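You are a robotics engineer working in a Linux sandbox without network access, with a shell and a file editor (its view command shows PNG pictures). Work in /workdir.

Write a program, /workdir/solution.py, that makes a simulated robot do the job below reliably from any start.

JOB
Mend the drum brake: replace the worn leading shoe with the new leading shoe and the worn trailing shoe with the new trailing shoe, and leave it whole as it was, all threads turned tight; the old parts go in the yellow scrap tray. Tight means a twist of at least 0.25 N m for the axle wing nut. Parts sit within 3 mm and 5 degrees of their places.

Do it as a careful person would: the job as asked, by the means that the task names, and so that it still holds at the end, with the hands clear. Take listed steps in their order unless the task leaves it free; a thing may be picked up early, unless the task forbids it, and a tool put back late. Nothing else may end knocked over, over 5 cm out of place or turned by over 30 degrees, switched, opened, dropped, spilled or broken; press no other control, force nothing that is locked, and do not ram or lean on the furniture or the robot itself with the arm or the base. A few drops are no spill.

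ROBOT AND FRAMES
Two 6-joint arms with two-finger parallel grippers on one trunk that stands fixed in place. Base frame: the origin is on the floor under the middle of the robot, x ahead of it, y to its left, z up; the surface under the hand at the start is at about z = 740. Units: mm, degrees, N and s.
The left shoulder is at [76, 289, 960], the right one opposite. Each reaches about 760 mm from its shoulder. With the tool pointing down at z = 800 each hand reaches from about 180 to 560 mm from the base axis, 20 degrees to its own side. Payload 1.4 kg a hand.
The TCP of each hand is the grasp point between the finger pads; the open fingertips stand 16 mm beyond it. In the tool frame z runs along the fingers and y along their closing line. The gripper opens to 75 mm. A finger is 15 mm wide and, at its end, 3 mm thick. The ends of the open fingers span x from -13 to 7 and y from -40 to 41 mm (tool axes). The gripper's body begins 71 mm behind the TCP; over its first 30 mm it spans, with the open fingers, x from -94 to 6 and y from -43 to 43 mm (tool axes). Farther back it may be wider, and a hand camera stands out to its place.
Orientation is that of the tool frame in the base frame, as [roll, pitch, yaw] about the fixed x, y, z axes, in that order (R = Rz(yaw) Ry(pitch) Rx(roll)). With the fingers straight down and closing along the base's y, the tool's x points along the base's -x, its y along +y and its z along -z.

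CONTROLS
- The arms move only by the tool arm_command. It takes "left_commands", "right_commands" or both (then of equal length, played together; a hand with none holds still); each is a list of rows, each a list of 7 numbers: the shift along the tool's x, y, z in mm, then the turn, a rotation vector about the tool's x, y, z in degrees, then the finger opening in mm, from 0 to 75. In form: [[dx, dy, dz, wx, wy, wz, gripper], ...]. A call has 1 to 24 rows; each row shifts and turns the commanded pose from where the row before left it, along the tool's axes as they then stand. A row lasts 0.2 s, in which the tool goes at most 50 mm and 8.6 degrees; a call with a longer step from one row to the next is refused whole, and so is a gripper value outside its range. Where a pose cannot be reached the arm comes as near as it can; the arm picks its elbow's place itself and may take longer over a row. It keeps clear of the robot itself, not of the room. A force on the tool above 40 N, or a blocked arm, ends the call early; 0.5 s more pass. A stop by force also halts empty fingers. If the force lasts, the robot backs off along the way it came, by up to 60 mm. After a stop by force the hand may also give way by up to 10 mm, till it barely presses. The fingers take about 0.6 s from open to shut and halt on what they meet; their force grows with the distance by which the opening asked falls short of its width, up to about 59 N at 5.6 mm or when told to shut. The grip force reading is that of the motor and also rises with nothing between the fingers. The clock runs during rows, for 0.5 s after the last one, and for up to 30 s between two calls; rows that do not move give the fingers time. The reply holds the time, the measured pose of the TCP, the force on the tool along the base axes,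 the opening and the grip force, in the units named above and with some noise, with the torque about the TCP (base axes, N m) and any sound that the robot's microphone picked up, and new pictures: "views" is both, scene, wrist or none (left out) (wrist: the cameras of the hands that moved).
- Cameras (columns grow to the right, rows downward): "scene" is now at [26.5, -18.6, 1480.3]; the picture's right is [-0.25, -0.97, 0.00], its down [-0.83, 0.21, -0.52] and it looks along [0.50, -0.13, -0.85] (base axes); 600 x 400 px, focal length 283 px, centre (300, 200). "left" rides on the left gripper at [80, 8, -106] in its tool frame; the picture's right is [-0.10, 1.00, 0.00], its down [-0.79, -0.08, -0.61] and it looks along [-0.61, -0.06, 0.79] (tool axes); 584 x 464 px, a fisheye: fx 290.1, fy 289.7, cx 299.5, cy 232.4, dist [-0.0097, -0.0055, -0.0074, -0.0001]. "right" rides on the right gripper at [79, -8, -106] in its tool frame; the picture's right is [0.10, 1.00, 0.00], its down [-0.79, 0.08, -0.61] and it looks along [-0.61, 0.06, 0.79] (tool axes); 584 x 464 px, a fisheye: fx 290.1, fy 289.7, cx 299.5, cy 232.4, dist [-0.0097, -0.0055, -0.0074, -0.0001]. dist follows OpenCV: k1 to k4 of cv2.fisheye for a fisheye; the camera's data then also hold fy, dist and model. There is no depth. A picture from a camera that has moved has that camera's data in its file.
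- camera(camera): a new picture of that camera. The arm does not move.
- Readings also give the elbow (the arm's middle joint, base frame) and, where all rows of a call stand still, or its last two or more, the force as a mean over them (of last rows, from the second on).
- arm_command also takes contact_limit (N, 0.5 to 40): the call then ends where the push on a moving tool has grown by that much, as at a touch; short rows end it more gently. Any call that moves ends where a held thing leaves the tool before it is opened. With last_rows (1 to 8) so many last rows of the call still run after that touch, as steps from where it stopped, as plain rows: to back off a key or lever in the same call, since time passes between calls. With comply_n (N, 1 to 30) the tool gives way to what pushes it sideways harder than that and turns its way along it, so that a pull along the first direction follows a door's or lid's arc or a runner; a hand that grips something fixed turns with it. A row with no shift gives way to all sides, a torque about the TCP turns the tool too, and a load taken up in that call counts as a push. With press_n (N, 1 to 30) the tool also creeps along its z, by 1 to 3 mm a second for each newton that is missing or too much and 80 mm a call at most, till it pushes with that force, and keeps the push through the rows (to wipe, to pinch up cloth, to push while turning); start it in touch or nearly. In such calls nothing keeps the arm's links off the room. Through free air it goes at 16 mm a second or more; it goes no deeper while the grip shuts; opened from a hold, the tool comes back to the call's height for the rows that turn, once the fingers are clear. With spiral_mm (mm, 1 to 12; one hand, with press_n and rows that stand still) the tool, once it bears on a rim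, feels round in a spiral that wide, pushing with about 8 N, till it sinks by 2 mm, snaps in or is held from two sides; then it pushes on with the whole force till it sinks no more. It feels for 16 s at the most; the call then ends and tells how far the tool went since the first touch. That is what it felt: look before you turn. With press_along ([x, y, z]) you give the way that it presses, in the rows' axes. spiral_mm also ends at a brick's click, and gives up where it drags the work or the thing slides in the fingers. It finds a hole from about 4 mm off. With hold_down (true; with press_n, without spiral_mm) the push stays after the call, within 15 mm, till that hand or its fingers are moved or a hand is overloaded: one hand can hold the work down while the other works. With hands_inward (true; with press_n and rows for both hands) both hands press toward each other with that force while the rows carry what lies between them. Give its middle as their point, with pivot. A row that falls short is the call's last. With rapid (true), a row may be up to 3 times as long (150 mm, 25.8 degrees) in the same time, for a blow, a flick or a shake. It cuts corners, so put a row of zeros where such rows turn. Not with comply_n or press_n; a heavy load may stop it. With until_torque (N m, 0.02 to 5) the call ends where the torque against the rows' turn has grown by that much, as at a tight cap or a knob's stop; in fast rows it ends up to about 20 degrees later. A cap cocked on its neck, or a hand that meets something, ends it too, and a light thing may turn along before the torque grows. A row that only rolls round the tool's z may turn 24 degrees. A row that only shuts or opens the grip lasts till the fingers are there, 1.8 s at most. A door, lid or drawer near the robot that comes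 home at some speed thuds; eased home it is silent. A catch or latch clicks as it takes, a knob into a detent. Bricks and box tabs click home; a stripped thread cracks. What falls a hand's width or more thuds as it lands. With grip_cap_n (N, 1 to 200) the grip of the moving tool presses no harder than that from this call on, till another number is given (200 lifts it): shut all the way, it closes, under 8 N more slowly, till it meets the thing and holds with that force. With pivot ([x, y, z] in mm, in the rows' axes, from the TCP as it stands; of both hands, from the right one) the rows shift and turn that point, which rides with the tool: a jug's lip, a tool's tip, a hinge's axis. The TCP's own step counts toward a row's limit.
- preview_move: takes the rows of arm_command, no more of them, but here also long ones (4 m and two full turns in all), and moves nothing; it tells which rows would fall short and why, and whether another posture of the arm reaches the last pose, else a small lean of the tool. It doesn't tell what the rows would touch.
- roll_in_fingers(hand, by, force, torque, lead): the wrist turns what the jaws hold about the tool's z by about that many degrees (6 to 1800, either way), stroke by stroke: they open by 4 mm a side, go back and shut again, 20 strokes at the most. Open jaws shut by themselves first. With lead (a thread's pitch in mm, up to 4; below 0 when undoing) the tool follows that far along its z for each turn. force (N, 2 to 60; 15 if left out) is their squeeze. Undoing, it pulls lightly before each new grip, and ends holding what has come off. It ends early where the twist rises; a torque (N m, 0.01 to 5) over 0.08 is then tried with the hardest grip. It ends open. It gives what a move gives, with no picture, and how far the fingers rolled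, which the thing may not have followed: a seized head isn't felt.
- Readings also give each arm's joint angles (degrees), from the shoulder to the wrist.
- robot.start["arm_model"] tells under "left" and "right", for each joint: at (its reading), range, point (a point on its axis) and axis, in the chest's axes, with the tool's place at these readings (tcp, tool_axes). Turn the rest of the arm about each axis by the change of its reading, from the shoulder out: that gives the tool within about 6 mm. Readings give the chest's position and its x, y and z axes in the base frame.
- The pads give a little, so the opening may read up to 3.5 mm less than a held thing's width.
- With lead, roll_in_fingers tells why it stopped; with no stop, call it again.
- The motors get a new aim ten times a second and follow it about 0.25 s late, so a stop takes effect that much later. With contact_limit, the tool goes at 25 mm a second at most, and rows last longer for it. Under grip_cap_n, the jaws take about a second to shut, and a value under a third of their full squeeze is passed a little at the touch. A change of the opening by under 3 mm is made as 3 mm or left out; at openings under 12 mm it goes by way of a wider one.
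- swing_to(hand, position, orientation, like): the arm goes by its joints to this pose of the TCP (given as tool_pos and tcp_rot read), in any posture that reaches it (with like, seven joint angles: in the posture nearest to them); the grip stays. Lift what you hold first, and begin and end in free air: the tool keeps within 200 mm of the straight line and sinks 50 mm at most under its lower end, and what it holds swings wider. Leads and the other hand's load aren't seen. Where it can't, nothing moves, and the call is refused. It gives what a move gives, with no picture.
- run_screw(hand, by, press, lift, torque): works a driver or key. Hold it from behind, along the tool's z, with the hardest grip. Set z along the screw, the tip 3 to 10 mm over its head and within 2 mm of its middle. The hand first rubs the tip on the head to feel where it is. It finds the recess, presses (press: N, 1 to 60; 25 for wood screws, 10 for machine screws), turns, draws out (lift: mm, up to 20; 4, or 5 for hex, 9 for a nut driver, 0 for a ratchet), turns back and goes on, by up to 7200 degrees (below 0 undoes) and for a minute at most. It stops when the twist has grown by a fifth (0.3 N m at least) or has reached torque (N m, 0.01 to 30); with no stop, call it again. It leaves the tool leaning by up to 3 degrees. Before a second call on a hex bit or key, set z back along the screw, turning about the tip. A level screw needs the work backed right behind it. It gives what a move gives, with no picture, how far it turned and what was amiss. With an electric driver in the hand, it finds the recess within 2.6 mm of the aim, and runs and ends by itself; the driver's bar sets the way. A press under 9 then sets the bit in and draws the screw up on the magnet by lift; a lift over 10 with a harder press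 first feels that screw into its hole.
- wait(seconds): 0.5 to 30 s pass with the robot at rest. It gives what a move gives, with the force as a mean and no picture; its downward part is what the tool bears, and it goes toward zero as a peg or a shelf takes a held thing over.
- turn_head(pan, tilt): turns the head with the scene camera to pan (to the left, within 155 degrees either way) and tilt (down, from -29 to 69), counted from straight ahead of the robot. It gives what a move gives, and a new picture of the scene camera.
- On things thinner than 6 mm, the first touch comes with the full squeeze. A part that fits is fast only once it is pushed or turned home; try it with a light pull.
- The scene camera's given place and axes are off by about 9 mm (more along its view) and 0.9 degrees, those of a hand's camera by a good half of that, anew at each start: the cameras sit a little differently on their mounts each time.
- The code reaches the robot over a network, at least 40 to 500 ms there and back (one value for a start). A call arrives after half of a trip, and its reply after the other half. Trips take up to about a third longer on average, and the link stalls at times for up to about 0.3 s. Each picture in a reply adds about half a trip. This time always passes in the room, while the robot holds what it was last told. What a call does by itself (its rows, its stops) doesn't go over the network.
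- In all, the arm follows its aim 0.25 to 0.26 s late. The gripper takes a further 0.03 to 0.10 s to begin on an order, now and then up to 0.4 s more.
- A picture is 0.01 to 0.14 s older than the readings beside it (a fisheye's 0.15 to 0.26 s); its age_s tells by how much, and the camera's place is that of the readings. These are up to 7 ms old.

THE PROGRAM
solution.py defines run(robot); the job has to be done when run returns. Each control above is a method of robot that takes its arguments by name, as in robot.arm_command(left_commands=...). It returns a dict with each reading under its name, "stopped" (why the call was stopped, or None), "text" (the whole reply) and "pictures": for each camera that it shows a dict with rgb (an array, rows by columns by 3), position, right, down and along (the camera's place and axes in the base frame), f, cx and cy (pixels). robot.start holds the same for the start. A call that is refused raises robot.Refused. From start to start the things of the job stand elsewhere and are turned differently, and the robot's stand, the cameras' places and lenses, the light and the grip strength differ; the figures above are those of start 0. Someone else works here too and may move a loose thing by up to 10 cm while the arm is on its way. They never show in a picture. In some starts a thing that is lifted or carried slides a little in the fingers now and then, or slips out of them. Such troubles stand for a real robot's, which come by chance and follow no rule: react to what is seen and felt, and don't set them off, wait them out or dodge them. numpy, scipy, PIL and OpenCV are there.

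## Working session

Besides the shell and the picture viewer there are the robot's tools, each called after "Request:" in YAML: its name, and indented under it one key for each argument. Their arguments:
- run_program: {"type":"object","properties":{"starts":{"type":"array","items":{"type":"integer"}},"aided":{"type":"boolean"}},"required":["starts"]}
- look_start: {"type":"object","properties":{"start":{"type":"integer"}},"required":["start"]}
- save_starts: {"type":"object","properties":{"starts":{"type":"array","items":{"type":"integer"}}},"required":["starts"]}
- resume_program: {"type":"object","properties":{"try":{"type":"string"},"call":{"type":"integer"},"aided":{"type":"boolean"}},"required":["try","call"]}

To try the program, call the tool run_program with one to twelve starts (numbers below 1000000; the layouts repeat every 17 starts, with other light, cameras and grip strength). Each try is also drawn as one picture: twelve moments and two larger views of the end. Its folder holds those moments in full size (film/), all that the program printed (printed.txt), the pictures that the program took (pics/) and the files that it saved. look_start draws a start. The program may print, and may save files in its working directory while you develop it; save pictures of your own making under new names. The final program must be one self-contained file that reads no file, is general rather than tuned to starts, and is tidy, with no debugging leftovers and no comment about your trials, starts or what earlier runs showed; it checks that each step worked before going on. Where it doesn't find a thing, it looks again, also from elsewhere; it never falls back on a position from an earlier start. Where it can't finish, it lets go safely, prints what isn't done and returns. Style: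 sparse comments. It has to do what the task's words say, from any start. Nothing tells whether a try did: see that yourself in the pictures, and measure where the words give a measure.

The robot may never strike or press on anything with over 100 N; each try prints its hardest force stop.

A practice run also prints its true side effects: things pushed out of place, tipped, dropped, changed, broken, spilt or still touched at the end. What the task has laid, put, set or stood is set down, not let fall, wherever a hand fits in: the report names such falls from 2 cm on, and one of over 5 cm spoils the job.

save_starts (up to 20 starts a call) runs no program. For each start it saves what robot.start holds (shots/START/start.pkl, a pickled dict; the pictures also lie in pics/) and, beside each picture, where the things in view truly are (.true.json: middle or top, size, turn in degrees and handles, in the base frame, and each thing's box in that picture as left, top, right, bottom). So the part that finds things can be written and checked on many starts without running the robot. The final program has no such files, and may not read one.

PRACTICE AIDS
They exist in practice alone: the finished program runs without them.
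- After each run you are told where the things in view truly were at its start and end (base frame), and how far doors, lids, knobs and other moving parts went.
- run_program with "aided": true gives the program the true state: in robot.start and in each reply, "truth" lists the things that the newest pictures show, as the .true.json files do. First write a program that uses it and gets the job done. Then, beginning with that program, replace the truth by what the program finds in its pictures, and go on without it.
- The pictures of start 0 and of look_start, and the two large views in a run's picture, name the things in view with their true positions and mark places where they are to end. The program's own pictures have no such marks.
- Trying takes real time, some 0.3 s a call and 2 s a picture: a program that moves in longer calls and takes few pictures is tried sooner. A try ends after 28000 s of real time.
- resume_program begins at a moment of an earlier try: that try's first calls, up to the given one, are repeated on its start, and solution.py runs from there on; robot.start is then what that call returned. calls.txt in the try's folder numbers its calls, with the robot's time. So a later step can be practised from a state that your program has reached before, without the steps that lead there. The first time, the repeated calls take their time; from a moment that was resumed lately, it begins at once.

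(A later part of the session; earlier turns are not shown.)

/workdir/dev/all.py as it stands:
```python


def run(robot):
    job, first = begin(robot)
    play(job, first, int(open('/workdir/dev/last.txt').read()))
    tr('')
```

```bash
cd /workdir; grep -v "^    nut " runs/022_start3/printed.txt | cut -c1-250 | awk 'NR<22 || NR>56' | head -50
```

```text
STEP 0 find the things @0 t 0
    search brake [524.2 -84.4 725.5   0.   -2.3  -1.3] 8s @3
    search tray [ 447.2 -315.1  734.1   -0.8    2.2  -15.2] 2s @3
    search board [554.6 230.  744.8  -2.3   0.4  -2.1] 3s @3
    cal right 0.88 [  79.7   -8.8 -112.7] @6
   1 r see brake sup 0.89 sh 1.00 d [-8.4 17.   4.6  1.5 -2.8  2. ] at [503.6 -82.5  -0. ] [ 0.  -0.1 -1. ] @6
    cal right 0.89 [  79.8   -9.3 -112.7] @9
   2 r see tray sup 0.94 sh 1.00 d [-17.3 -10.6   2.6  -0.2   0.1   0.9] at [ 431.4 -319.2    0.1] [ -0.    0.  -14.5] @9
    cal left 0.98 [  76.     9.6 -104.7] @13
   3 l see brake sup 0.88 sh 1.00 d [-2.1 -8.9  1.5 -2.4  0.8  2.5] at [505.5 -79.3  -0.2] [ 0.  -0.1 -0.7] @13
    cal left 0.97 [  76.1    9.8 -104.5] @16
   4 l see board sup 1.00 sh 0.89 d [-9.1 12.9  0.8  0.1  0.1  1.3] at [548.4 240.1   0. ] [-0.   0.  -1.3] @16
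    search new leading shoe [478.8 169.  754.4  -0.4  -0.6  -1.2] 9s @19
   5 l see new leading shoe sup 0.83 sh 1.00 d [-0.1  0.1  0.2  0.   0.1 -0. ] at [478.7 169.1  14.6] [-0.4 -0.5 -1.2] @19
    search new trailing shoe [479.5 200.3 754.8   0.4  -0.8  -1.4] 9s @22
   6 l see new trailing shoe sup 0.93 sh 1.00 d [-0.1  0.   0.2  0.   0.  -0. ] at [479.4 200.3  14.9] [ 0.4 -0.7 -1.5] @22
STEP 1 unscrew the nut @22 t 57
    lean 20 @23
   7 r see brake sup 0.90 sh 0.87 d [ 0.8  1.8 -1.   0.3 -0.3  0. ] at [506.2 -81.7  -0.2] [ 0.  -0.1 -1.1] @26
   8 r see brake sup 0.94 sh 0.87 d [-0.2  0.1  0.   0.  -0.   0. ] at [506.2 -81.7  -0.2] [ 0.  -0.1 -1.1] @29
   9 r see brake sup 0.94 sh 0.87 d [ 0. -0.  0.  0. -0.  0.] at [506.2 -81.7  -0.2] [ 0.  -0.1 -1.1] @31
   24 r meas nut sup 0.75 sh 1.00 d [-0.   0.   0.2 -0.1 -0.2  1.2] @131
    stroke True 88 18.0 [-1.4 -1.1 -0.5] [-0.05, 0.01, -0.03] False @134
    stroke False 90 47.2 [-1.3 -1.1 -0.3] [-0.09, -0.31, -0.05] False @138
    stroke True 90 18.0 [-0.1 -0.2 -0.3] [0.02, 0.17, -0.05] False @142
    pull 0.87 @143
   25 r see brake sup 0.72 sh 0.93 d [-0.8  1.6 -0.1  0.  -0.   0.2] at [505.7 -82.1  -0.2] [ 0.  -0.1 -1.1] @147
   26 r meas nut sup 0.62 sh 1.00 d [-0.   0.1 -0.2 -0.1 -0.1 -3.7] @147
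    stroke False 94 47.2 [-0.5 -1.2  0.7] [-0.06, -0.03, 0.0] False @151
    stroke True 90 18.1 [-0.7 -0.3  0.7] [-0.03, 0.0, -0.07] False @155
    pull 8.46 @156
   27 r held nut sup 0.77 sh 0.81 d [ 0.5 -1.4 -0.1 -4.2 -1.  -0.7] at [503.7 -81.9 120.8] [  -3.8    3.3 -108.8] @159
    width 18.1 @159
STEP 2 lay the nut aside @159 t 373
  !! call 161 arm_command {'right hand out of reach, approached as far as the arm can': "row 5 (row 5: the arm would meet the robot's body; short by 14.0 mm and 0.0 degrees)"}
   28 r held nut sup 0.68 sh 0.83 d [ 0.  -0.3  0.3 -0.2  0.3  0.8] at [200.5 -25.8  72.8] [  -0.1    0.6 -118.2] @163
  !! call 167 arm_command {'heard': 'thud'}
   29 r MISS nut sup 0.18 sh 1.00 d [ 22.2 -17.9  -3.4  -0.4  -0.8  -1.5] at [208. -30.   0.] [  -0.   -0. -119.] @170
    search nut [166.1 -81.4 740.   -0.3  -1.1  89.5] 3s @173
   30 r see nut sup 0.63 sh 1.00 d [-0.1  0.2 -0.1 -0.3 -0.  -0. ] at [165.1 -81.4   0. ] [-0.  -0.  89.5] @173
STEP 3 take off the drum @173 t 401
    lean 20 @173
   31 r see brake sup 0.90 sh 0.82 d [ 0.2 -0.9 -0.2  0.5  0.5 -0.2] at [505.5 -82.3  -0.2] [ 0.  -0.1 -1.1] @176
  !! call 177 arm_command {'right hand out of reach, approached as far as the arm can': 'row 2 (row 2: joint 4 at its end (1 is at the shoulder); short by 6.0 mm and 0.0 degrees)'}
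  !! call 178 arm_command {'right hand out of reach, approached as far as the arm can': 'row 1 (row 1: joint 4 at its end (1 is at the shoulder); short by 36.0 mm and 2.0 degrees)'}
  !! call 179 arm_command {'right hand out of reach, approached as far as the arm can': 'row 1 (row 1: joint 4 at its end (1 is at the shoulder); short by 33.0 mm and 1.0 degrees)'}
  !! call 180 arm_command {'right hand out of reach, approached as far as the arm can': 'row 1 (row 1: joint 4 at its end (1 is at the shoulder); short by 32.0 mm and 1.0 degrees)'}
  !! call 181 arm_command {'right hand out of reach, approached as far as the arm can': 'row 1 (row 1: joint 4 at its end (1 is at the shoulder); short by 35.0 mm and 1.0 degrees)'}
  !! call 182 arm_command {'right hand out of reach, approached as far as the arm can': 'row 1 (row 1: joint 4 at its end (1 is at the shoulder); short by 35.0 mm and 1.0 degrees)'}
  !! call 183 arm_command {'right hand out of reach, approached as far as the arm can': 'row 1 (row 1: joint 4 at its end (1 is at the shoulder); short by 36.0 mm and 1.0 degrees)'}
```

```bash
cd /workdir; ls; ls dev src runs | head -120; wc -l src/*.py dev/debug.py dev/all.py; cat dev/build.sh
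```

```text
dev
pics
runs
shots
solution.py
src
start0
dev:
all.py
build.sh
debug.py
f1.py
f2.py
fit0.py
geo.py
id3.py
ident.py
ident2.py
keep
kin.py
last.txt
lib0.py
m_drum.py
m_drum2.py
m_fing.py
m_fing2.py
m_in.py
m_new.py
m_nut.py
m_nut2.py
mont.py
reach.py
sharp.py
src_old
v1.py
x1.py
x10.py
x11.py
x12.py
x13.py
x2.py
x3.py
x4.py
x5.py
x6.py
x7.py
x8.py
x9.py

runs:
002_start1
003_start1
004_start5
005_start1
006_start1
007_start5
008_start8
009_start8
010_start8
011_start8
012_start5
012_start8
013_start8
014_start5
014_start8
015_start8
016_start8
017_start8
018_start8
019_start8
020_start8
021_start0
021_start11
021_start13
021_start16
021_start2
021_start25
021_start3
021_start42
021_start5
021_start59
021_start7
021_start8
022_start3
022_start8

src:
p0_geom.py
p1_shape.py
p2_models.py
p3_vision.py
p4_robot.py
p5_task.py
  162 src/p0_geom.py
  132 src/p1_shape.py
  100 src/p2_models.py
  182 src/p3_vision.py
  226 src/p4_robot.py
  413 src/p5_task.py
  154 dev/debug.py
    6 dev/all.py
 1375 total
#!/bin/bash
# build.sh [experiment file]
cd /workdir; cat src/p[0-9]*.py > solution.py
if [ -n "$1" ]; then cat dev/debug.py "$1" >> solution.py; fi
python3 -c "import ast;ast.parse(open('/workdir/solution.py').read())"
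```

```bash
cd /workdir; cat src/p0_geom.py src/p1_shape.py src/p2_models.py
```

```text
"""Change the shoes of a drum brake with two soft arms, guided by models fitted in the hand cameras."""
import cv2
import numpy as np
from scipy.spatial import ConvexHull
from scipy.spatial.transform import Rotation

TABLE = 740.0
DOWN = np.diag([-1.0, 1.0, -1.0])


class Trouble(Exception):
    """The job cannot go on."""


class Mishap(Exception):
    """A step went wrong and may be tried again."""


# ---------------------------------------------------------------- geometry

def rot(x=0.0, y=0.0, z=0.0):
    return Rotation.from_rotvec([x, y, z], degrees=True).as_matrix()


def rotvec(R):
    return Rotation.from_matrix(R).as_rotvec(degrees=True)


def pose(p=(0, 0, 0), R=None):
    T = np.eye(4)
    T[:3, 3] = p
    if R is not None:
        T[:3, :3] = R
    return T


def inv(T):
    return pose(-T[:3, :3].T @ T[:3, 3], T[:3, :3].T)


def apply(T, P):
    return np.asarray(P, float) @ T[:3, :3].T + T[:3, 3]


def shifted(T, d):
    return pose(T[:3, 3] + d, T[:3, :3])


def raised(T, dz):
    return shifted(T, [0, 0, dz])


def nudged(T, x):
    """T moved by a shift and a rotation vector, both in its own axes."""
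    return T @ pose(x[:3], rot(*x[3:]))


def between(A, B):
    D = inv(A) @ B
    return np.r_[D[:3, 3], rotvec(D[:3, :3])]


def blend(A, B, t):
    return pose(A[:3, 3] + t * (B[:3, 3] - A[:3, 3]), A[:3, :3] @ rot(*t * rotvec(A[:3, :3].T @ B[:3, :3])))


def stages(A, B, step, turn):
    way = between(A, B)
    n = int(max(1, np.ceil(norm(way[:3]) / step), np.ceil(norm(way[3:]) / turn)))
    return [blend(A, B, i / n) for i in range(1, n + 1)]


def turned(T, R, point):
    return pose(point + R @ (T[:3, 3] - point), R @ T[:3, :3])


def norm(v):
    return np.linalg.norm(v, axis=-1)


def wrap(a, period=360):
    return (a + period / 2) % period - period / 2


def polar(r, a):
    a = np.radians(a)
    return np.stack([r * np.cos(a), r * np.sin(a)], -1)


def bearing(v):
    return np.degrees(np.arctan2(v[1], v[0]))


def yaw_of(T):
    return np.degrees(np.arctan2(T[1, 0] - T[0, 1], T[0, 0] + T[1, 1]))


def tilt_of(T):
    return np.degrees(np.arccos(np.clip(T[2, 2], -1, 1)))


def upright(T):
    return pose(T[:3, 3], rot(z=yaw_of(T)))


def tool(p, yaw, lean=0.0):
    """Fingers down, then leant away from the camera, which looks along the yaw."""
    return pose(p, rot(z=yaw) @ rot(y=-lean) @ DOWN)


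def pinch(point, yaw, lean, back):
    """The tool with the low corner of its fingertips level with a point, and some way behind it."""
    return tool(np.subtract(point, [*polar(back, yaw), 0]), yaw, lean) @ pose([-6.1, 0, -16])


def heading(T):
    return wrap(bearing(T[:3, 1]) - 90)


# ---------------------------------------------------------------- arm kinematics

SHOULDER, UPPER, FORE, LINK = 20.0, 264.0, 252.3, 74.1
WRIST = np.array([44.0, 0.0, 166.3])
STIFFNESS = np.array([75.0, 75, 75, 14, 14, 14])  # N m per radian
DRAG = np.array([0.2, 0.42, 0.27, 0.3, 0.3, 0.22])  # degrees by which friction holds each joint back


def arm_pose(base, q):
    """q: bearing, bends of the shoulder, elbow and wrist, swing and roll."""
    slopes = np.cumsum(q[1:4])
    out, up = np.array([UPPER, FORE, LINK]) @ polar(1, slopes)[:, ::-1]
    R = rot(z=q[0]) @ rot(y=slopes[2]) @ rot(x=q[4]) @ rot(z=-q[5])
    return pose(base + [*polar(SHOULDER + out, q[0]), up] + R @ WRIST, R)


def arm_angles(base, T):
    w = T[:3, 3] - T[:3, :3] @ WRIST - base
    az = bearing(w)
    R = rot(z=-az) @ T[:3, :3]
    link = bearing([R[2, 2], R[0, 2]]) % 360
    swing = -np.degrees(np.arcsin(np.clip(R[1, 2], -1, 1)))
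    roll = -bearing((rot(x=-swing) @ rot(y=-link) @ R)[:, 0])
    v = np.array([w[2], norm(w[:2]) - SHOULDER]) - polar(LINK, link)
    span = norm(v)
    bend = [np.degrees(np.arccos(np.clip((a * a + span * span - b * b) / (2 * a * span), -1, 1)))
            for a, b in ((UPPER, FORE), (FORE, UPPER))]
    return np.array([az, bearing(v) - bend[0], sum(bend), link - bearing(v) - bend[1], swing, roll]), span


def arm_slack(base, T):
    """How far a pose is from the arm's limits, in millimetres or degrees."""
    q, span = arm_angles(base, T)
    return min(UPPER + FORE - span, 88 - abs(q[3] - 13.8), 118 - abs(q[5]), 80 - abs(q[4]), span - 150)


def arm_yield(base, q, force, point):
    """By how many degrees the joints must aim ahead to exert a force at a point of the tool."""
    at = apply(arm_pose(base, q), point)
    work = np.array([(apply(arm_pose(base, q + 0.01 * e), point) - at) @ force for e in np.eye(6)])
    return np.degrees(work / 1000 / np.radians(0.01) / STIFFNESS)


# ---------------------------------------------------------------- shapes

SKIP, ANY, LIGHT, DARK, BLUE, WARM, RED, DOT = range(8)


def along(P, step, *tags):
    P = np.asarray(P, float)
    s = np.r_[0, np.cumsum(norm(np.diff(P, axis=0)))]
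    n = max(2, int(s[-1] / step))
    at = (np.arange(n) + 0.5) * s[-1] / n
    i = np.searchsorted(s, at) - 1
    T = (P[i + 1] - P[i]) / (s[i + 1] - s[i])[:, None]
    return np.c_[P[i] + T * (at - s[i])[:, None], T, np.tile(tags, (n, 1))]


class Shape:
    """Edges to look for and convex solids that may hide them.

    Outlines run anticlockwise; the kind of an edge tells how its inside differs from its outside.
    """

    def __init__(self, *parts):
        self.edges, self.tubes, self.solids = [], [], []
        for part in parts:
            self.edges += part.edges
            self.tubes += part.tubes
            self.solids += part.solids

    def moved(self, T):
        """A copy that is shifted, and turned about z or mirrored."""
        copy, R = Shape(), T[:3, :3]
        copy.edges, copy.tubes = ([np.c_[apply(T, E[:, :3]), E[:, 3:6] @ R.T * np.linalg.det(R), E[:, 6:]] for E in part]
                                  for part in (self.edges, self.tubes))
        for planes, circle in self.solids:
            normals = planes[:, :3] @ R.T
            copy.solids.append((np.c_[normals, planes[:, 3] + normals @ T[:3, 3]],
                                None if circle is None else np.r_[apply(T, [*circle[:2], 0])[:2], circle[2]]))
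        return copy

    def curve(self, P, front, back=None, step=2.5):
        self.edges.append(along(P, step, front, front if back is None else back))

    def tube(self, P, r, kind, step=2.0):
        self.tubes.append(along(P, step, r, kind))

    def line(self, a, b, front, back=None, cut=1.0, step=2.5):
        a, b = np.asarray(a, float), np.asarray(b, float)
        d = (b - a) / norm(b - a) * cut
        self.curve([a + d, b - d], front, back, step)

    def arc(self, c, r, z, front, back=None, span=(0, 360), step=2.5):
        self.curve(np.c_[c + polar(r, np.linspace(*span, 121)), np.full(121, z)], front, back, step)

    def outline(self, corners, z, front, back=None, cut=1.0, step=2.5):
        for a, b in zip(corners, np.roll(corners, -1, 0)):
            self.line([*a, z], [*b, z], front, back, cut, step)

    def dots(self, P):
        for t in ([1, 0, 0], [0, 1, 0]):
            self.edges.append(np.c_[P, np.tile([*t, DOT, DOT], (len(P), 1))])

    def cylinder(self, c, r, z0, z1, side=SKIP):
        self.solids.append((np.array([[0, 0, 1, z1], [0, 0, -1, -z0]], float), np.r_[c, r]))
        if side:
            self.tube([[*c, z0 + 1], [*c, z1 - 1]], r, side)

    def block(self, P):
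        planes = np.unique(np.round(ConvexHull(P).equations, 4), axis=0)
        self.solids.append((planes * [1, 1, 1, -1], None))

    def prism(self, corners, z0, z1):
        self.block([[*c, z] for c in corners for z in (z0, z1)])

    def band(self, r0, r1, span, z0, z1, pieces):
        cuts = np.linspace(*span, pieces + 1)
        for a, b in zip(cuts, cuts[1:]):
            inner = r0 / np.cos(np.radians(b - a) / 2)
            self.prism([polar(inner, a), polar(inner, b), *polar(r1, np.linspace(a, b, 3))], z0, z1)

    def seen_from(self, eye):
        E = np.vstack([np.zeros((0, 8))] + self.edges)
        facing = (np.cross(E[:, 3:6], [0, 0, 1]) * (eye - E[:, :3])).sum(1) > 0
        out = [np.c_[E[:, :6], np.where(facing, E[:, 6], E[:, 7])]]
        for tube in self.tubes:
            P, T, r = tube[:, :3], tube[:, 3:6], tube[:, 6:7]
            aside = np.cross(T, eye - P)
            sine = np.minimum(r / norm(aside)[:, None], 1)
            aside /= norm(aside)[:, None]
            for s in (1, -1):
                rim = P + r * (s * aside * np.sqrt(1 - sine ** 2) + np.cross(aside, T) * sine)
                out.append(np.c_[rim, s * T, tube[:, 7]])
        E = np.vstack(out)
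        E = E[(E[:, 6] != SKIP) & ~self.hides(E[:, :3], eye, -0.4)]
        return E[:, :3], E[:, 3:6], E[:, 6].astype(int)

    def hides(self, P, eye, grow):
        d = eye - P
        hidden = np.zeros(len(P), bool)
        for planes, circle in self.solids:
            rate = d @ planes[:, :3].T + 1e-9
            t = (planes[:, 3] + grow - P @ planes[:, :3].T) / rate
            lo, hi = np.where(rate < 0, t, 0).max(1), np.where(rate > 0, t, 1).min(1)
            if circle is not None:
                o = P[:, :2] - circle[:2]
                a, b = (d[:, :2] ** 2).sum(1) + 1e-9, (o * d[:, :2]).sum(1)
                root = np.sqrt(np.maximum(b * b - a * ((o * o).sum(1) - (circle[2] + grow) ** 2), 0))
                lo, hi = np.maximum(lo, (-b - root) / a), np.minimum(hi, (-b + root) / a)
            hidden |= hi > np.maximum(lo, 0)
        return hidden


def rectangle(x0, x1, y0, y1):
    return np.array([[x0, y0], [x1, y0], [x1, y1], [x0, y1]], float)


def finger_shape(width):
    shape = Shape()
    for s in (1, -1):
        def at(x, y, z):
            return [x, s * (width / 2 + y), z]
        chain = [at(-47.4, 0, -44.4), at(-7.5, 0, 15.4), at(6.1, 0, 16), at(6.1, 2.65, 16),
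                 at(6, 7.5, -10.8), at(6.5, 21.1, -44.4)]
        for a, b in zip(chain, chain[1:]):
            length = norm(np.subtract(a, b))
            shape.line(*((b, a) if s > 0 else (a, b)), DARK, cut=max(0.8, 0.12 * length), step=min(2, length / 9))
        shape.block(chain[1:5] + [at(-7.5, 2.65, 15.4), at(6, 0, -10.8), at(-25, 0, -10.8), at(-25, 6, -10.8)])
        shape.block([at(6, 0, -10.8), at(6, 7.5, -10.8), at(-25, 0, -10.8), at(-25, 6, -10.8)]
                    + [at(x, y, -71) for x in (7, -66) for y in (0, 33)])
    shape.prism(rectangle(-94, 7, -60, 60), -130, -62)
    return shape


# The brake's frame lies on the table under the axle, with the label toward -x.
DRUM_Z, SHOE_Z, SPRING_Z, NUT_Z, AXLE_TOP = 37.0, 45.0, 49.6, 97.0, 116.0
PITCH, THREAD = 1.5, 9.0
EYE, HOLE = np.array([36.0, 9.45]), np.array([-15.3, 30.8])
LOOP = np.array([[21.3, 0], [19.8, 8], [15.9, 14.8], [7, 20.5], [0, 21.8], [-8, 24.5], HOLE])


def base_shape():
    shape = Shape()
    shape.outline(rectangle(-75, 75, -80, 80), 12.2, SKIP, BLUE, cut=9, step=4)
    shape.outline(rectangle(-75, 75, -80, 80), 3, BLUE, SKIP, cut=9, step=4)
    shape.outline(rectangle(-72.9, -59, -42.7, 42.7), 12.4, WARM)
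    shape.prism(rectangle(-75, 75, -80, 80), 3, 12.2)
    shape.arc((0, 0), 60.1, 30.8, WARM, SKIP, step=4)
    shape.cylinder((0, 0), 60, 31, 35)
    return shape


def plate_shape():
    shape = base_shape()
    shape.arc((0, 0), 60.1, 35.8, ANY, LIGHT, step=4)
    shape.cylinder((0, 0), 5, 50, 95, ANY)
    shape.cylinder((0, 0), 5, 95, 116)
    return shape


def shoe_shape(side, new):
    """A shoe about the axle, eye toward +x, on the left for side 1."""
    shape, dark = Shape(), ANY if new else DARK
    shape.arc((0, 0), 43.9, 8.8, ANY, span=(22, 161))
    shape.arc((0, 0), 43.9, 2.4, SKIP, ANY, span=(32, 158))
    shape.arc((0, 0), 26.7, 2.4, ANY, span=(32, 152))
    shape.arc((0, 0), 26.7, -2.4, SKIP, ANY, span=(32, 152))
    shape.arc((0, 0), 48, 8.8, BLUE if new else ANY, span=(34, 148))
    for span in ((21, 33), (149, 163)):
        shape.arc((0, 0), 48, 8.8, ANY, dark, span=span)
        shape.arc((0, 0), 48, -8.8, dark, SKIP, span=span)
    shape.arc((0, 0), 51.8, 7.9, ANY, span=(35, 147))
    shape.arc((0, 0), 51.8, -7.9, dark, SKIP, span=(35, 147))
    for r, a in ((51.8, 34), (51.8, 148), (48, 20), (48, 164), (48, 148)):
        shape.line([*polar(r, a), -8], [*polar(r, a), 8], ANY)
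    shape.arc(EYE, 8.5, 8.6, ANY, step=2)
    shape.arc(EYE, 4.05, 8.6, ANY, step=1.5)
    shape.cylinder(EYE, 8.5, -8.6, 8.6, ANY)
    shape.arc(HOLE, 2.05, 2.4, DARK, step=1.2)
    pad = rectangle(-42.9, -29, 4.2, 11.8)
    shape.outline(pad, 8.7, ANY, step=2)
    shape.prism(pad, -8.7, 8.7)
    for corner in pad[:2]:
        shape.line([*corner, -8.7], [*corner, 8.7], ANY)
    shape.band(43.9, 48, (20, 164), -8.8, 8.8, 10)
    shape.band(47, 51.8, (34, 148), -7.9, 7.9, 8)
    shape.band(26.7, 45, (20, 164), -2.4, 2.4, 6)
    return shape.moved(np.diag([1, side, 1, 1]))


def spring_shape():
    shape = Shape()
    loop = np.vstack([LOOP[:0:-1] * [1, -1], LOOP])
    shape.tube(np.c_[loop, np.zeros(len(loop))], 1.7, RED)
    for end in loop[[0, -1]]:
        shape.tube([[*end, -8.5], [*end, -1]], 1.6, RED, 1)
    return shape


def drum_shape():
    shape = Shape()
    shape.arc((0, 0), 64, 24.2, SKIP, LIGHT)
    shape.arc((0, 0), 27, 56.4, LIGHT, SKIP)
    shape.cylinder((0, 0), 57, 0, 23)
    shape.cylinder((0, 0), 64, 21, 23.8)
    shape.cylinder((0, 0), 19, 28, 50, ANY)
    shape.cylinder((0, 0), 27, 50.5, 56.4)
    for r, z in ((60.7, 23.8), (23.4, 56.5)):
        shape.dots(np.c_[polar(r, np.arange(10, 360, 20)), np.full(18, z)])
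    return shape


def nut_shape():
    shape = Shape()
    shape.cylinder((0, 0), 9.6, 0, 13.8, ANY)
    shape.arc((0, 0), 9.6, 13.8, ANY, step=2)
    wing = np.array([[9.5, 3.3], [12.8, 4.3], [23.2, 14.1], [24, 21.6], [19.7, 24.3], [13.2, 21.1], [9.3, 15.6]])
    for s in (1, -1):
        shape.block([[s * r, y, z] for r, z in wing for y in (-2.2, 2.2)])
        for y in (-2.2, 2.2):
            for a, b in zip(wing, wing[1:]):
                shape.line([s * a[0], y, a[1]], [s * b[0], y, b[1]], ANY, cut=0.6, step=1.5)
        for r, z in wing[2:5]:
            shape.line([s * r, -2.2, z], [s * r, 2.2, z], ANY, cut=0.6, step=1.3)
    return shape


def box_shape(length, width, height):
    shape, corners = Shape(), rectangle(-length / 2, length / 2, -width / 2, width / 2)
    shape.outline(corners, height, SKIP, WARM, cut=12, step=5)
    shape.outline(corners, 1, WARM, SKIP, cut=12, step=5)
    return shape
```

```bash
cd /workdir; cat src/p3_vision.py
```

```text
# ---------------------------------------------------------------- pictures

SURE = 0.6  # the part of its edges that must be found before a thing counts as seen


class Picture:
    def __init__(self, data):
        self.rgb = data['rgb']
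        u, _, vt = np.linalg.svd(np.array([data['right'], data['down'], data['along']], float).T)
        self.place = pose(data['position'], u @ vt)
        self.f = np.array([data['f'], data.get('fy', data['f'])])
        self.centre = np.array([data['cx'], data['cy']])
        self.dist = np.r_[np.asarray(data['dist'])[::-1], 1] if 'dist' in data else None
        soft = cv2.GaussianBlur(self.rgb.astype(np.float32), (0, 0), 0.7)
        log = 100 * np.log(soft + 25)
        colour = cv2.GaussianBlur(log[..., :1] - log[..., :0:-1], (0, 0), 0.6) * [0.8, 1.2]
        grey = soft.mean(2)
        self.channels = np.dstack([100 * np.sqrt(grey / np.percentile(grey, 75) + 0.1) * 1.6, colour]).astype(np.float32)
        light = self.channels[..., 0]
        self.spots = cv2.GaussianBlur(light, (0, 0), 2.6) - cv2.GaussianBlur(light, (0, 0), 0.9)

    def project(self, Q):
        r = norm(Q[..., :2]) + 1e-9
        angle = np.arctan2(r, Q[..., 2])
        out = np.tan(np.minimum(angle, 1.5)) if self.dist is None else angle * np.polyval(self.dist, angle ** 2)
        return Q[..., :2] * (out / r)[..., None] * self.f + self.centre

    def ray(self, uv):
        m = (uv - self.centre) / self.f
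        r = norm(m) + 1e-9
        angle = np.arctan(r)
        for _ in range(0 if self.dist is None else 10):
            angle = r / np.polyval(self.dist, angle ** 2)
        return np.concatenate([m * (np.sin(angle) / r)[..., None], np.cos(angle)[..., None]], -1)

    def shows(self, uv, margin=4):
        inside = ((uv > margin) & (uv < np.array(self.rgb.shape[1::-1]) - 1 - margin)).all(-1)
        return inside if self.dist is None else inside & (norm(uv - self.centre) < 295)

    def edges(self, shape, M, others=()):
        """The shape's edge points in view, with their pixels and inward normals; M is its pose in the camera."""
        P, T, kind = shape.seen_from(inv(M)[:3, 3])
        Q = apply(M, P)
        uv = self.project(Q)
        ok = self.shows(uv)
        for other, N in others:
            ok &= ~other.hides(apply(inv(N), Q), inv(N)[:3, 3], 1.0)
        t = self.project(apply(M, P + 0.1 * T)) - uv
        n = t[:, ::-1] * [1, -1] / (norm(t)[:, None] + 1e-12)
        return P[ok], kind[ok], uv[ok], n[ok]

    def sample(self, image, uv):
        uv = uv.astype(np.float32)
        return cv2.remap(image, uv[..., 0], uv[..., 1], cv2.INTER_LINEAR, borderMode=cv2.BORDER_REPLICATE)

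    def match(self, kind, uv, n, reach):
        """For each point the distance along its normal to the best edge of its kind, and that edge's strength."""
        t = np.arange(-reach - 1, reach + 1.1, 0.5)
        line = uv[:, None] + n[:, None] * t[:, None]
        across = n[:, None, ::-1] * [1, -1]
        profile = sum(self.sample(self.channels, line + k * across) for k in (-1, 0, 1)) / 3
        g = contrast(profile[:, 2:] - profile[:, :-2], kind[:, None])
        t = t[2:-2]
        peak = (g[:, 1:-1] >= g[:, :-2]) & (g[:, 1:-1] > g[:, 2:]) & (g[:, 1:-1] > 0)
        k = (peak * np.sqrt(abs(g[:, 1:-1])) * np.exp(-(t / reach) ** 2)).argmax(1)
        i = np.arange(len(k))
        offset = t[k] + 0.5 * vertex(g[i, k], g[i, k + 1], g[i, k + 2])
        strength = g[i, k + 1] * peak[i, k]
        dot = np.flatnonzero(kind == DOT)
        if len(dot):
            t = np.arange(-np.ceil(reach) - 1, reach + 1.1)
            grid = np.stack(np.meshgrid(t, t), -1).reshape(-1, 2)
            g = self.sample(self.spots, np.round(uv[dot])[:, None] + grid)
            k = np.where(abs(grid).max(1) < t[-1], g, -99).argmax(1)
            i = np.arange(len(k))
            fine = np.stack([vertex(g[i, k - s], g[i, k], g[i, k + s]) for s in (1, len(t))], 1)
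            offset[dot] = ((np.round(uv[dot]) + grid[k] + fine - uv[dot]) * n[dot]).sum(1)
            strength[dot] = g[i, k] * (abs(fine).max(1) <= 0.5)
        return offset, strength


def vertex(a, b, c):
    return np.clip(0.5 * (a - c) / np.minimum(a - 2 * b + c, -1e-6), -1, 1)


def contrast(step, kind):
    light, warm, red = np.moveaxis(step, -1, 0)
    return np.select([kind == k for k in (ANY, LIGHT, DARK, BLUE, WARM, RED)],
                     [np.hypot(light, warm), light, -light, -warm, warm, red], 0)


class Fit:
    """A shape's pose in the camera, refined from a start and weighed against a prior."""

    def __init__(self, pics, shape, start, prior, spread, others=(), reaches=(6, 4, 3, 2, 2)):
        M, weight = start, np.linalg.inv(spread)
        self.pose, self.info, self.support, self.share = M, np.zeros((6, 6)), 0.0, 0.0
        for reach in reaches:
            P, kind, uv, n = pics[0].edges(shape, M, others)
            if len(P) < 20:
                return
            offset, strength = np.hstack([pic.match(kind, uv, n, reach) for pic in pics])
            P, uv, n = (np.tile(a, (len(pics), 1)) for a in (P, uv, n))
            trust = np.clip((strength - 1) / 5, 0, 1)

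            def miss(N):
                return ((pics[0].project(apply(N, P)) - uv) * n).sum(1) - offset

            for _ in range(3):
                r = miss(M)
                J = np.array([miss(nudged(M, 0.01 * e)) - r for e in np.eye(6)]).T / 0.01
                w = trust / (1 + (r / (0.3 * reach)) ** 2) ** 2
                self.info = J.T @ (J * w[:, None])
                M = nudged(M, -np.linalg.solve(self.info + weight, J.T @ (w * r) + weight @ between(prior, M)))
        self.pose, self.share = M, len(P) / len(shape.seen_from(inv(M)[:3, 3])[0])
        self.support = float(np.mean((strength > 1.8) & (abs(miss(M)) < 0.9)))


def scan(pic, shape, starts, radius, others=(), keep=3, least=20):
    """The best of the given poses, each slid across the picture by up to radius pixels."""
    slopes = [cv2.GaussianBlur(cv2.Sobel(pic.channels, cv2.CV_32F, *o) / 8, (0, 0), 1) for o in ((1, 0), (0, 1))]
    maps, found, radius = {}, [], int(radius)

    def evidence(kind, k):
        if (kind, k) not in maps:
            c, s = polar(1, k * 22.5)
            g = contrast(c * slopes[0] + s * slopes[1], kind) - abs(contrast(c * slopes[1] - s * slopes[0], kind))
            if kind == DOT:
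                g = pic.spots
            g = cv2.dilate(np.clip(g, 0, 4).astype(np.float32), np.ones((3, 3)))
            maps[kind, k] = np.pad(cv2.GaussianBlur(g, (0, 0), 1), radius)
        return maps[kind, k]

    for M in starts:
        P, kind, uv, n = pic.edges(shape, M, others)
        if len(P) < least:
            continue
        score = np.zeros((radius + 1, radius + 1), np.float32)
        picked = np.unique(np.linspace(0, len(P) - 1, 250).astype(int))
        sector = np.round(np.arctan2(n[:, 1], n[:, 0]) * 8 / np.pi).astype(int) % 16 * (kind < DOT)
        for i in picked:
            x, y = np.round(uv[i]).astype(int)
            score += evidence(kind[i], sector[i])[y:y + 2 * radius + 1:2, x:x + 2 * radius + 1:2]
        y, x = np.unravel_index(score.argmax(), score.shape)
        a, b = pic.ray(uv.mean(0)), pic.ray(uv.mean(0) + [2 * x - radius, 2 * y - radius])
        found.append((score[y, x] / max(len(picked), 40), pose(R=rot(*np.degrees(np.cross(a, b)))) @ M))
    return [M for _, M in sorted(found, key=lambda f: -f[0])[:keep]]


def best_fit(pic, shape, prior, spread, others=(), radius=4, turns=(0,), depths=(1,)):
    tries = [pose(prior[:3, 3] * d, prior[:3, :3] @ rot(z=a)) for a in turns for d in depths]
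    starts = [prior] + scan(pic, shape, tries, radius, others)
    return max((Fit([pic], shape, M, prior, spread, others) for M in starts), key=lambda f: f.support)


def search(pic, camera, thing, centre, reach, turns, others=(), share=0.8):
    """Where a thing lies on the table within reach of a point, or None."""
    eye, origin, spread = inv(camera), camera[:3, 3], np.diag([100, 100, 100, 25, 25, 64])

    def lying(p, yaw):
        return eye @ pose([*p[:2], TABLE], rot(z=yaw)) @ thing.rest

    def polish(shape, M):
        return best_fit(pic, shape, M, spread, others, 8, range(-15, 16, 3), (0.97, 1, 1.03))

    step = 55 * norm(origin - [*centre[:2], TABLE]) / pic.f[0]
    axis = np.linspace(-reach, reach, 2 * int(np.ceil(2 * reach / step)) + 1)[1::2]
    places = [p for p in (centre[:2] + [x, y] for x in axis for y in axis) if pic.shows(pic.project(lying(p, 0)[:3, 3]))]
    full = len(thing.shape.seen_from(inv(lying(centre, 0))[:3, 3])[0])
    hints, fits = [], []
    for M in scan(pic, thing.shape, [lying(p, a) for p in places for a in turns], 40, others, 40, 0.4 * full):
        T = camera @ M
        p = origin + (T[:3, 3] - origin) * (TABLE + thing.rest[2, 3] - origin[2]) / (T[2, 3] - origin[2])
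        if len(hints) < 8 and all(norm(p - q) > 15 or abs(wrap(yaw_of(T) - a)) > 25 for q, a in hints):
            hints.append((p, yaw_of(T)))
            fits.append(polish(thing.shape, lying(*hints[-1])))
    for fit in sorted(fits, key=lambda f: -f.support):
        if fit.support > SURE and fit.share > share and not (thing.twin and polish(thing.twin, fit.pose).support > fit.support):
            return camera @ fit.pose
    return None
```

```bash
cd /workdir; cat src/p4_robot.py
```

```text
# ---------------------------------------------------------------- what is known of arms and things

class Belief:
    """Kalman filter over the arms' errors and the places of the things on the table."""

    def __init__(self):
        self.x, self.P = np.zeros(0), np.zeros((0, 0))

    def add(self, sigma):
        index = len(self.x) + np.arange(len(sigma))
        self.x = np.r_[self.x, np.zeros(len(sigma))]
        self.P = np.pad(self.P, (0, len(sigma)))
        self.loosen(index, sigma)
        return index

    def loosen(self, index, sigma):
        self.P[index, index] += np.square(sigma)

    def slope(self, predict, index):
        M, J = predict(), np.zeros((6, len(self.x)))
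        for i in index:
            self.x[i] += 0.01
            J[:, i] = between(M, predict()) / 0.01
            self.x[i] -= 0.01
        return J

    def update(self, predict, J, fit):
        S = J @ self.P @ J.T
        gain = self.P @ J.T @ np.linalg.inv(S)
        for _ in range(4):
            self.x += gain @ between(predict(), fit.pose)
        self.P -= gain @ (S - np.linalg.inv(np.linalg.inv(S) + fit.info)) @ gain.T


class Thing:
    """Lies on the table, or sits at its seat in a host. A twin is a shape that it may be mistaken for."""

    def __init__(self, belief, name, shape, radius, seat=None, rest=np.eye(4), weight=0.0, twin=None):
        self.belief, self.name, self.shape, self.twin = belief, name, shape, twin
        self.radius, self.seat, self.rest, self.weight = radius, seat, rest, weight
        self.index = belief.add(np.zeros(6))
        self.origin = self.host = None

    def put(self, T, across, height=0.5, tilt=0.2, turn=3.0):
        self.origin, self.host = T, None
        self.belief.x[self.index] = 0
        self.belief.P[self.index] = self.belief.P[:, self.index] = 0
        self.belief.loosen(self.index, [across, across, height, tilt, tilt, turn])

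    @property
    def pose(self):
        return self.host.pose @ self.seat if self.host else nudged(self.origin, self.belief.x[self.index])


class Hand:
    def __init__(self, robot, side, belief):
        self.robot, self.side, self.belief = robot, side, belief
        self.sign = 1 if side == 'left' else -1
        self.base = np.array([60, 300 * self.sign, 0]) + robot.start['chest position']
        self.index = belief.add([0.8, 1.3, 1.5, 2.5, 2, 2.5, 3, 3, 3, 0.5, 0.5, 0.5])
        self.reading = None
        self.note(robot.start)
        self.grip, self.aim, self.trim = 75, self.angles, np.zeros(6)
        self.load, self.held, self.in_hand = 0.0, None, None
        self.picture = Picture(robot.start['pictures'][side])
        self.mount = inv(self.reading) @ self.picture.place

    def note(self, reply):
        R = Rotation.from_euler('xyz', reply[self.side + '_tcp_rot'], degrees=True).as_matrix()
        T = pose(reply[self.side + '_tool_pos'], R)
        if self.reading is not None:
            way = between(self.reading, T)
            far = norm(way[:3]) + 2 * norm(way[3:])
            self.belief.loosen(self.index[6:], np.sqrt(0.1 + far / 100) * np.array([1, 1, 1, 0.2, 0.2, 0.2]))
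        self.reading, self.reply = T, reply
        self.angles = arm_angles(self.base, T)[0]
        self.width = reply[self.side + '_gripper_width']
        self.force = np.array(reply.get(self.side + '_mean force', reply[self.side + '_force']), float)
        return reply

    def true_pose(self, angles):
        e = self.belief.x[self.index]
        return shifted(arm_pose(self.base, angles + e[:6]), e[6:9]) @ pose(R=rot(*e[9:]))

    @property
    def pose(self):
        return self.true_pose(self.angles) @ inv(arm_pose(self.base, self.angles)) @ self.reading

    def reading_for(self, T):
        guess = T
        for _ in range(4):
            angles = arm_angles(self.base, guess)[0]
            guess = T @ inv(self.true_pose(angles)) @ arm_pose(self.base, angles)
        return guess

    def slack(self, T):
        return arm_slack(self.base, self.reading_for(T))

    def eased(self, T, margin=5):
        """T, leant toward the shoulder just enough to be within reach."""
        axis = np.r_[polar(1, bearing(T[:3, 3] - self.base) - 90), 0]
        for tilt in range(45):
            leant = turned(T, rot(*axis * tilt), T[:3, 3])
            if self.slack(leant) >= margin:
                return leant
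        raise Trouble('a place is out of reach')

    def angles_for(self, T):
        return arm_angles(self.base, self.reading_for(T))[0]

    def viewpoint(self, point, distance):
        """A pose from which the camera sees a point clear of the fingers."""
        ray = apply(self.mount, [0, *polar(distance, 110)])
        for lean in range(6, 40, 2):
            T = tool(point, bearing(point - self.base), lean) @ pose(-ray)
            if self.slack(T) > 5:
                return T
        raise Trouble('a place is out of sight')

    def drive(self, aims, **options):
        """Command joint angles in turn; tells whether a stop on torque came first."""
        poses = [arm_pose(self.base, self.aim)]
        for q in aims:
            poses += stages(poses[-1], arm_pose(self.base, q), *((140, 25) if options.get('rapid') else (45, 8.2)))
        rows = [[*map(float, between(A, B)), float(self.grip)] for A, B in zip(poses, poses[1:])]
        self.aim = aims[-1]
        for i in range(0, len(rows), 24):
            why = self.note(self.robot.arm_command(**{self.side + '_commands': rows[i:i + 24]}, **options))['stopped']
            if why:
                self.aim, self.trim = self.angles, np.zeros(6)
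                if 'until_torque' in options and 'torque' in why:
                    return True
                raise Mishap(why)
        return False

    def follow(self, path, step=30.0, turn=7.5, push=(0, 0, 0), **options):
        """Go through true poses in straight legs, aiming ahead by what friction, load and push take."""
        poses = [self.pose]
        for goal in path:
            poses += stages(poses[-1], goal, step, turn)
        qs = np.array([self.angles] + [self.angles_for(T) for T in poses[1:]])
        force = np.add(push, [0, 0, self.load])
        aims = [q + self.trim + arm_yield(self.base, q, force, np.zeros(3)) for q in qs[1:]]
        lead = np.clip(25 * np.diff(qs, axis=0), -0.7 * DRAG, 0.7 * DRAG)
        quiver = aims[-1] + np.outer([1, -1, 0], [0.02, 0, 0, 0, 0, 0])
        return self.drive([*(aims + lead), *quiver], **options)

    def go(self, *path, within=None, **options):
        self.follow(path, **options)
        for _ in range(6 if within else 0):
            if norm(between(self.pose, path[-1]) * [1, 1, 0.5, 0.5, 0.5, 0.5]) < within:
                break
            self.trim = np.clip(self.trim + 0.35 * (self.angles_for(path[-1]) - self.angles), -2, 2)
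            self.follow(path[-1:], **options)

    def travel(self, goal):
        """Rise above everything on the table, and cross to a goal or to the place over it."""
        level = TABLE + 155 + (0.55 * self.held.radius if self.held else 0)
        here = self.pose
        top, over = (raised(T, max(0, level - T[2, 3])) for T in (here, goal))
        self.trim = np.zeros(6)
        self.go(*[self.eased(T) for T in stages(here, top, 30, 7.5) + stages(self.eased(top), self.eased(over), 40, 7.5)], step=45)

    def withdraw(self):
        self.travel(tool([335, 290 * self.sign, 1000], 0))

    def set_grip(self, opening, force=None):
        self.grip = opening
        self.drive([self.aim], **({} if force is None else {'grip_cap_n': force}))
        return self.width

    def snap(self):
        self.note(self.robot.wait(seconds=0.5))
        return Picture(self.robot.camera(camera=self.side)['pictures'][self.side])

    def calibrate(self, pics):
        """Find how the camera sits on its mount from the outline of the open fingers."""
        shape, prior = finger_shape(self.width), inv(self.mount)
        shape.solids = []
        P, _, _, n = pics[0].edges(shape, prior)
        axis = np.arange(-13, 13.1, 1.3)
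        shifts = np.stack(np.meshgrid(axis, axis, axis), -1).reshape(-1, 1, 3)
        uv = pics[0].project(apply(prior, P + shifts))
        score = 0
        for pic in pics:
            light = cv2.GaussianBlur(pic.channels[..., 0], (0, 0), 1.2)
            score = score + np.clip(pic.sample(light, uv - n) - pic.sample(light, uv + n), -2, 8).sum(1)
        fit = Fit(pics, shape, prior @ pose(shifts[score.argmax(), 0]), prior, np.diag([16, 16, 16, 0.05, 0.05, 0.05]),
                  reaches=(3, 3, 2, 2))
        self.mount = inv(fit.pose)
        return fit.support

    @property
    def camera(self):
        return self.pose @ self.mount

    def blockers(self, *things):
        """What may hide things from the camera: the fingers, what they hold, and the things given."""
        others = [(finger_shape(self.width), inv(self.mount))]
        others += [(self.held.shape, inv(self.mount) @ self.in_hand)] if self.held else []
        return others + [(thing.shape, inv(self.camera) @ thing.pose) for thing in things]

    def locate(self, thing, pic, hiding=()):
        """Fit a resting thing near its expected place, and learn from it."""
        def predict():
            return inv(self.camera) @ thing.pose

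        prior, J = predict(), self.belief.slope(predict, np.r_[self.index, thing.index])
        spread = J @ self.belief.P @ J.T
        radius = np.clip(2 * np.sqrt(np.trace(spread[:3, :3])) * pic.f[0] / norm(prior[:3, 3]), 8, 60)
        count = min(int(np.sqrt(spread[5, 5]) / 2), 4)
        fit = best_fit(pic, thing.shape, prior, spread, self.blockers(*hiding), radius,
                       range(-4 * count, 4 * count + 1, 4), (0.94, 0.97, 1, 1.03, 1.06) if radius > 20 else (1,))
        if fit.support > SURE:
            self.belief.update(predict, J, fit)
        return fit.support > SURE

    def inspect(self, pic):
        """Fit the held thing; tells whether it is still there."""
        prior, fingers = inv(self.mount) @ self.in_hand, self.blockers()[:1]
        fit = best_fit(pic, self.held.shape, prior, np.diag([4, 4, 4, 25, 25, 25]), fingers, 10)
        if fit.support > 0.45:
            self.in_hand = self.mount @ fit.pose
        return fit.support > 0.45
```

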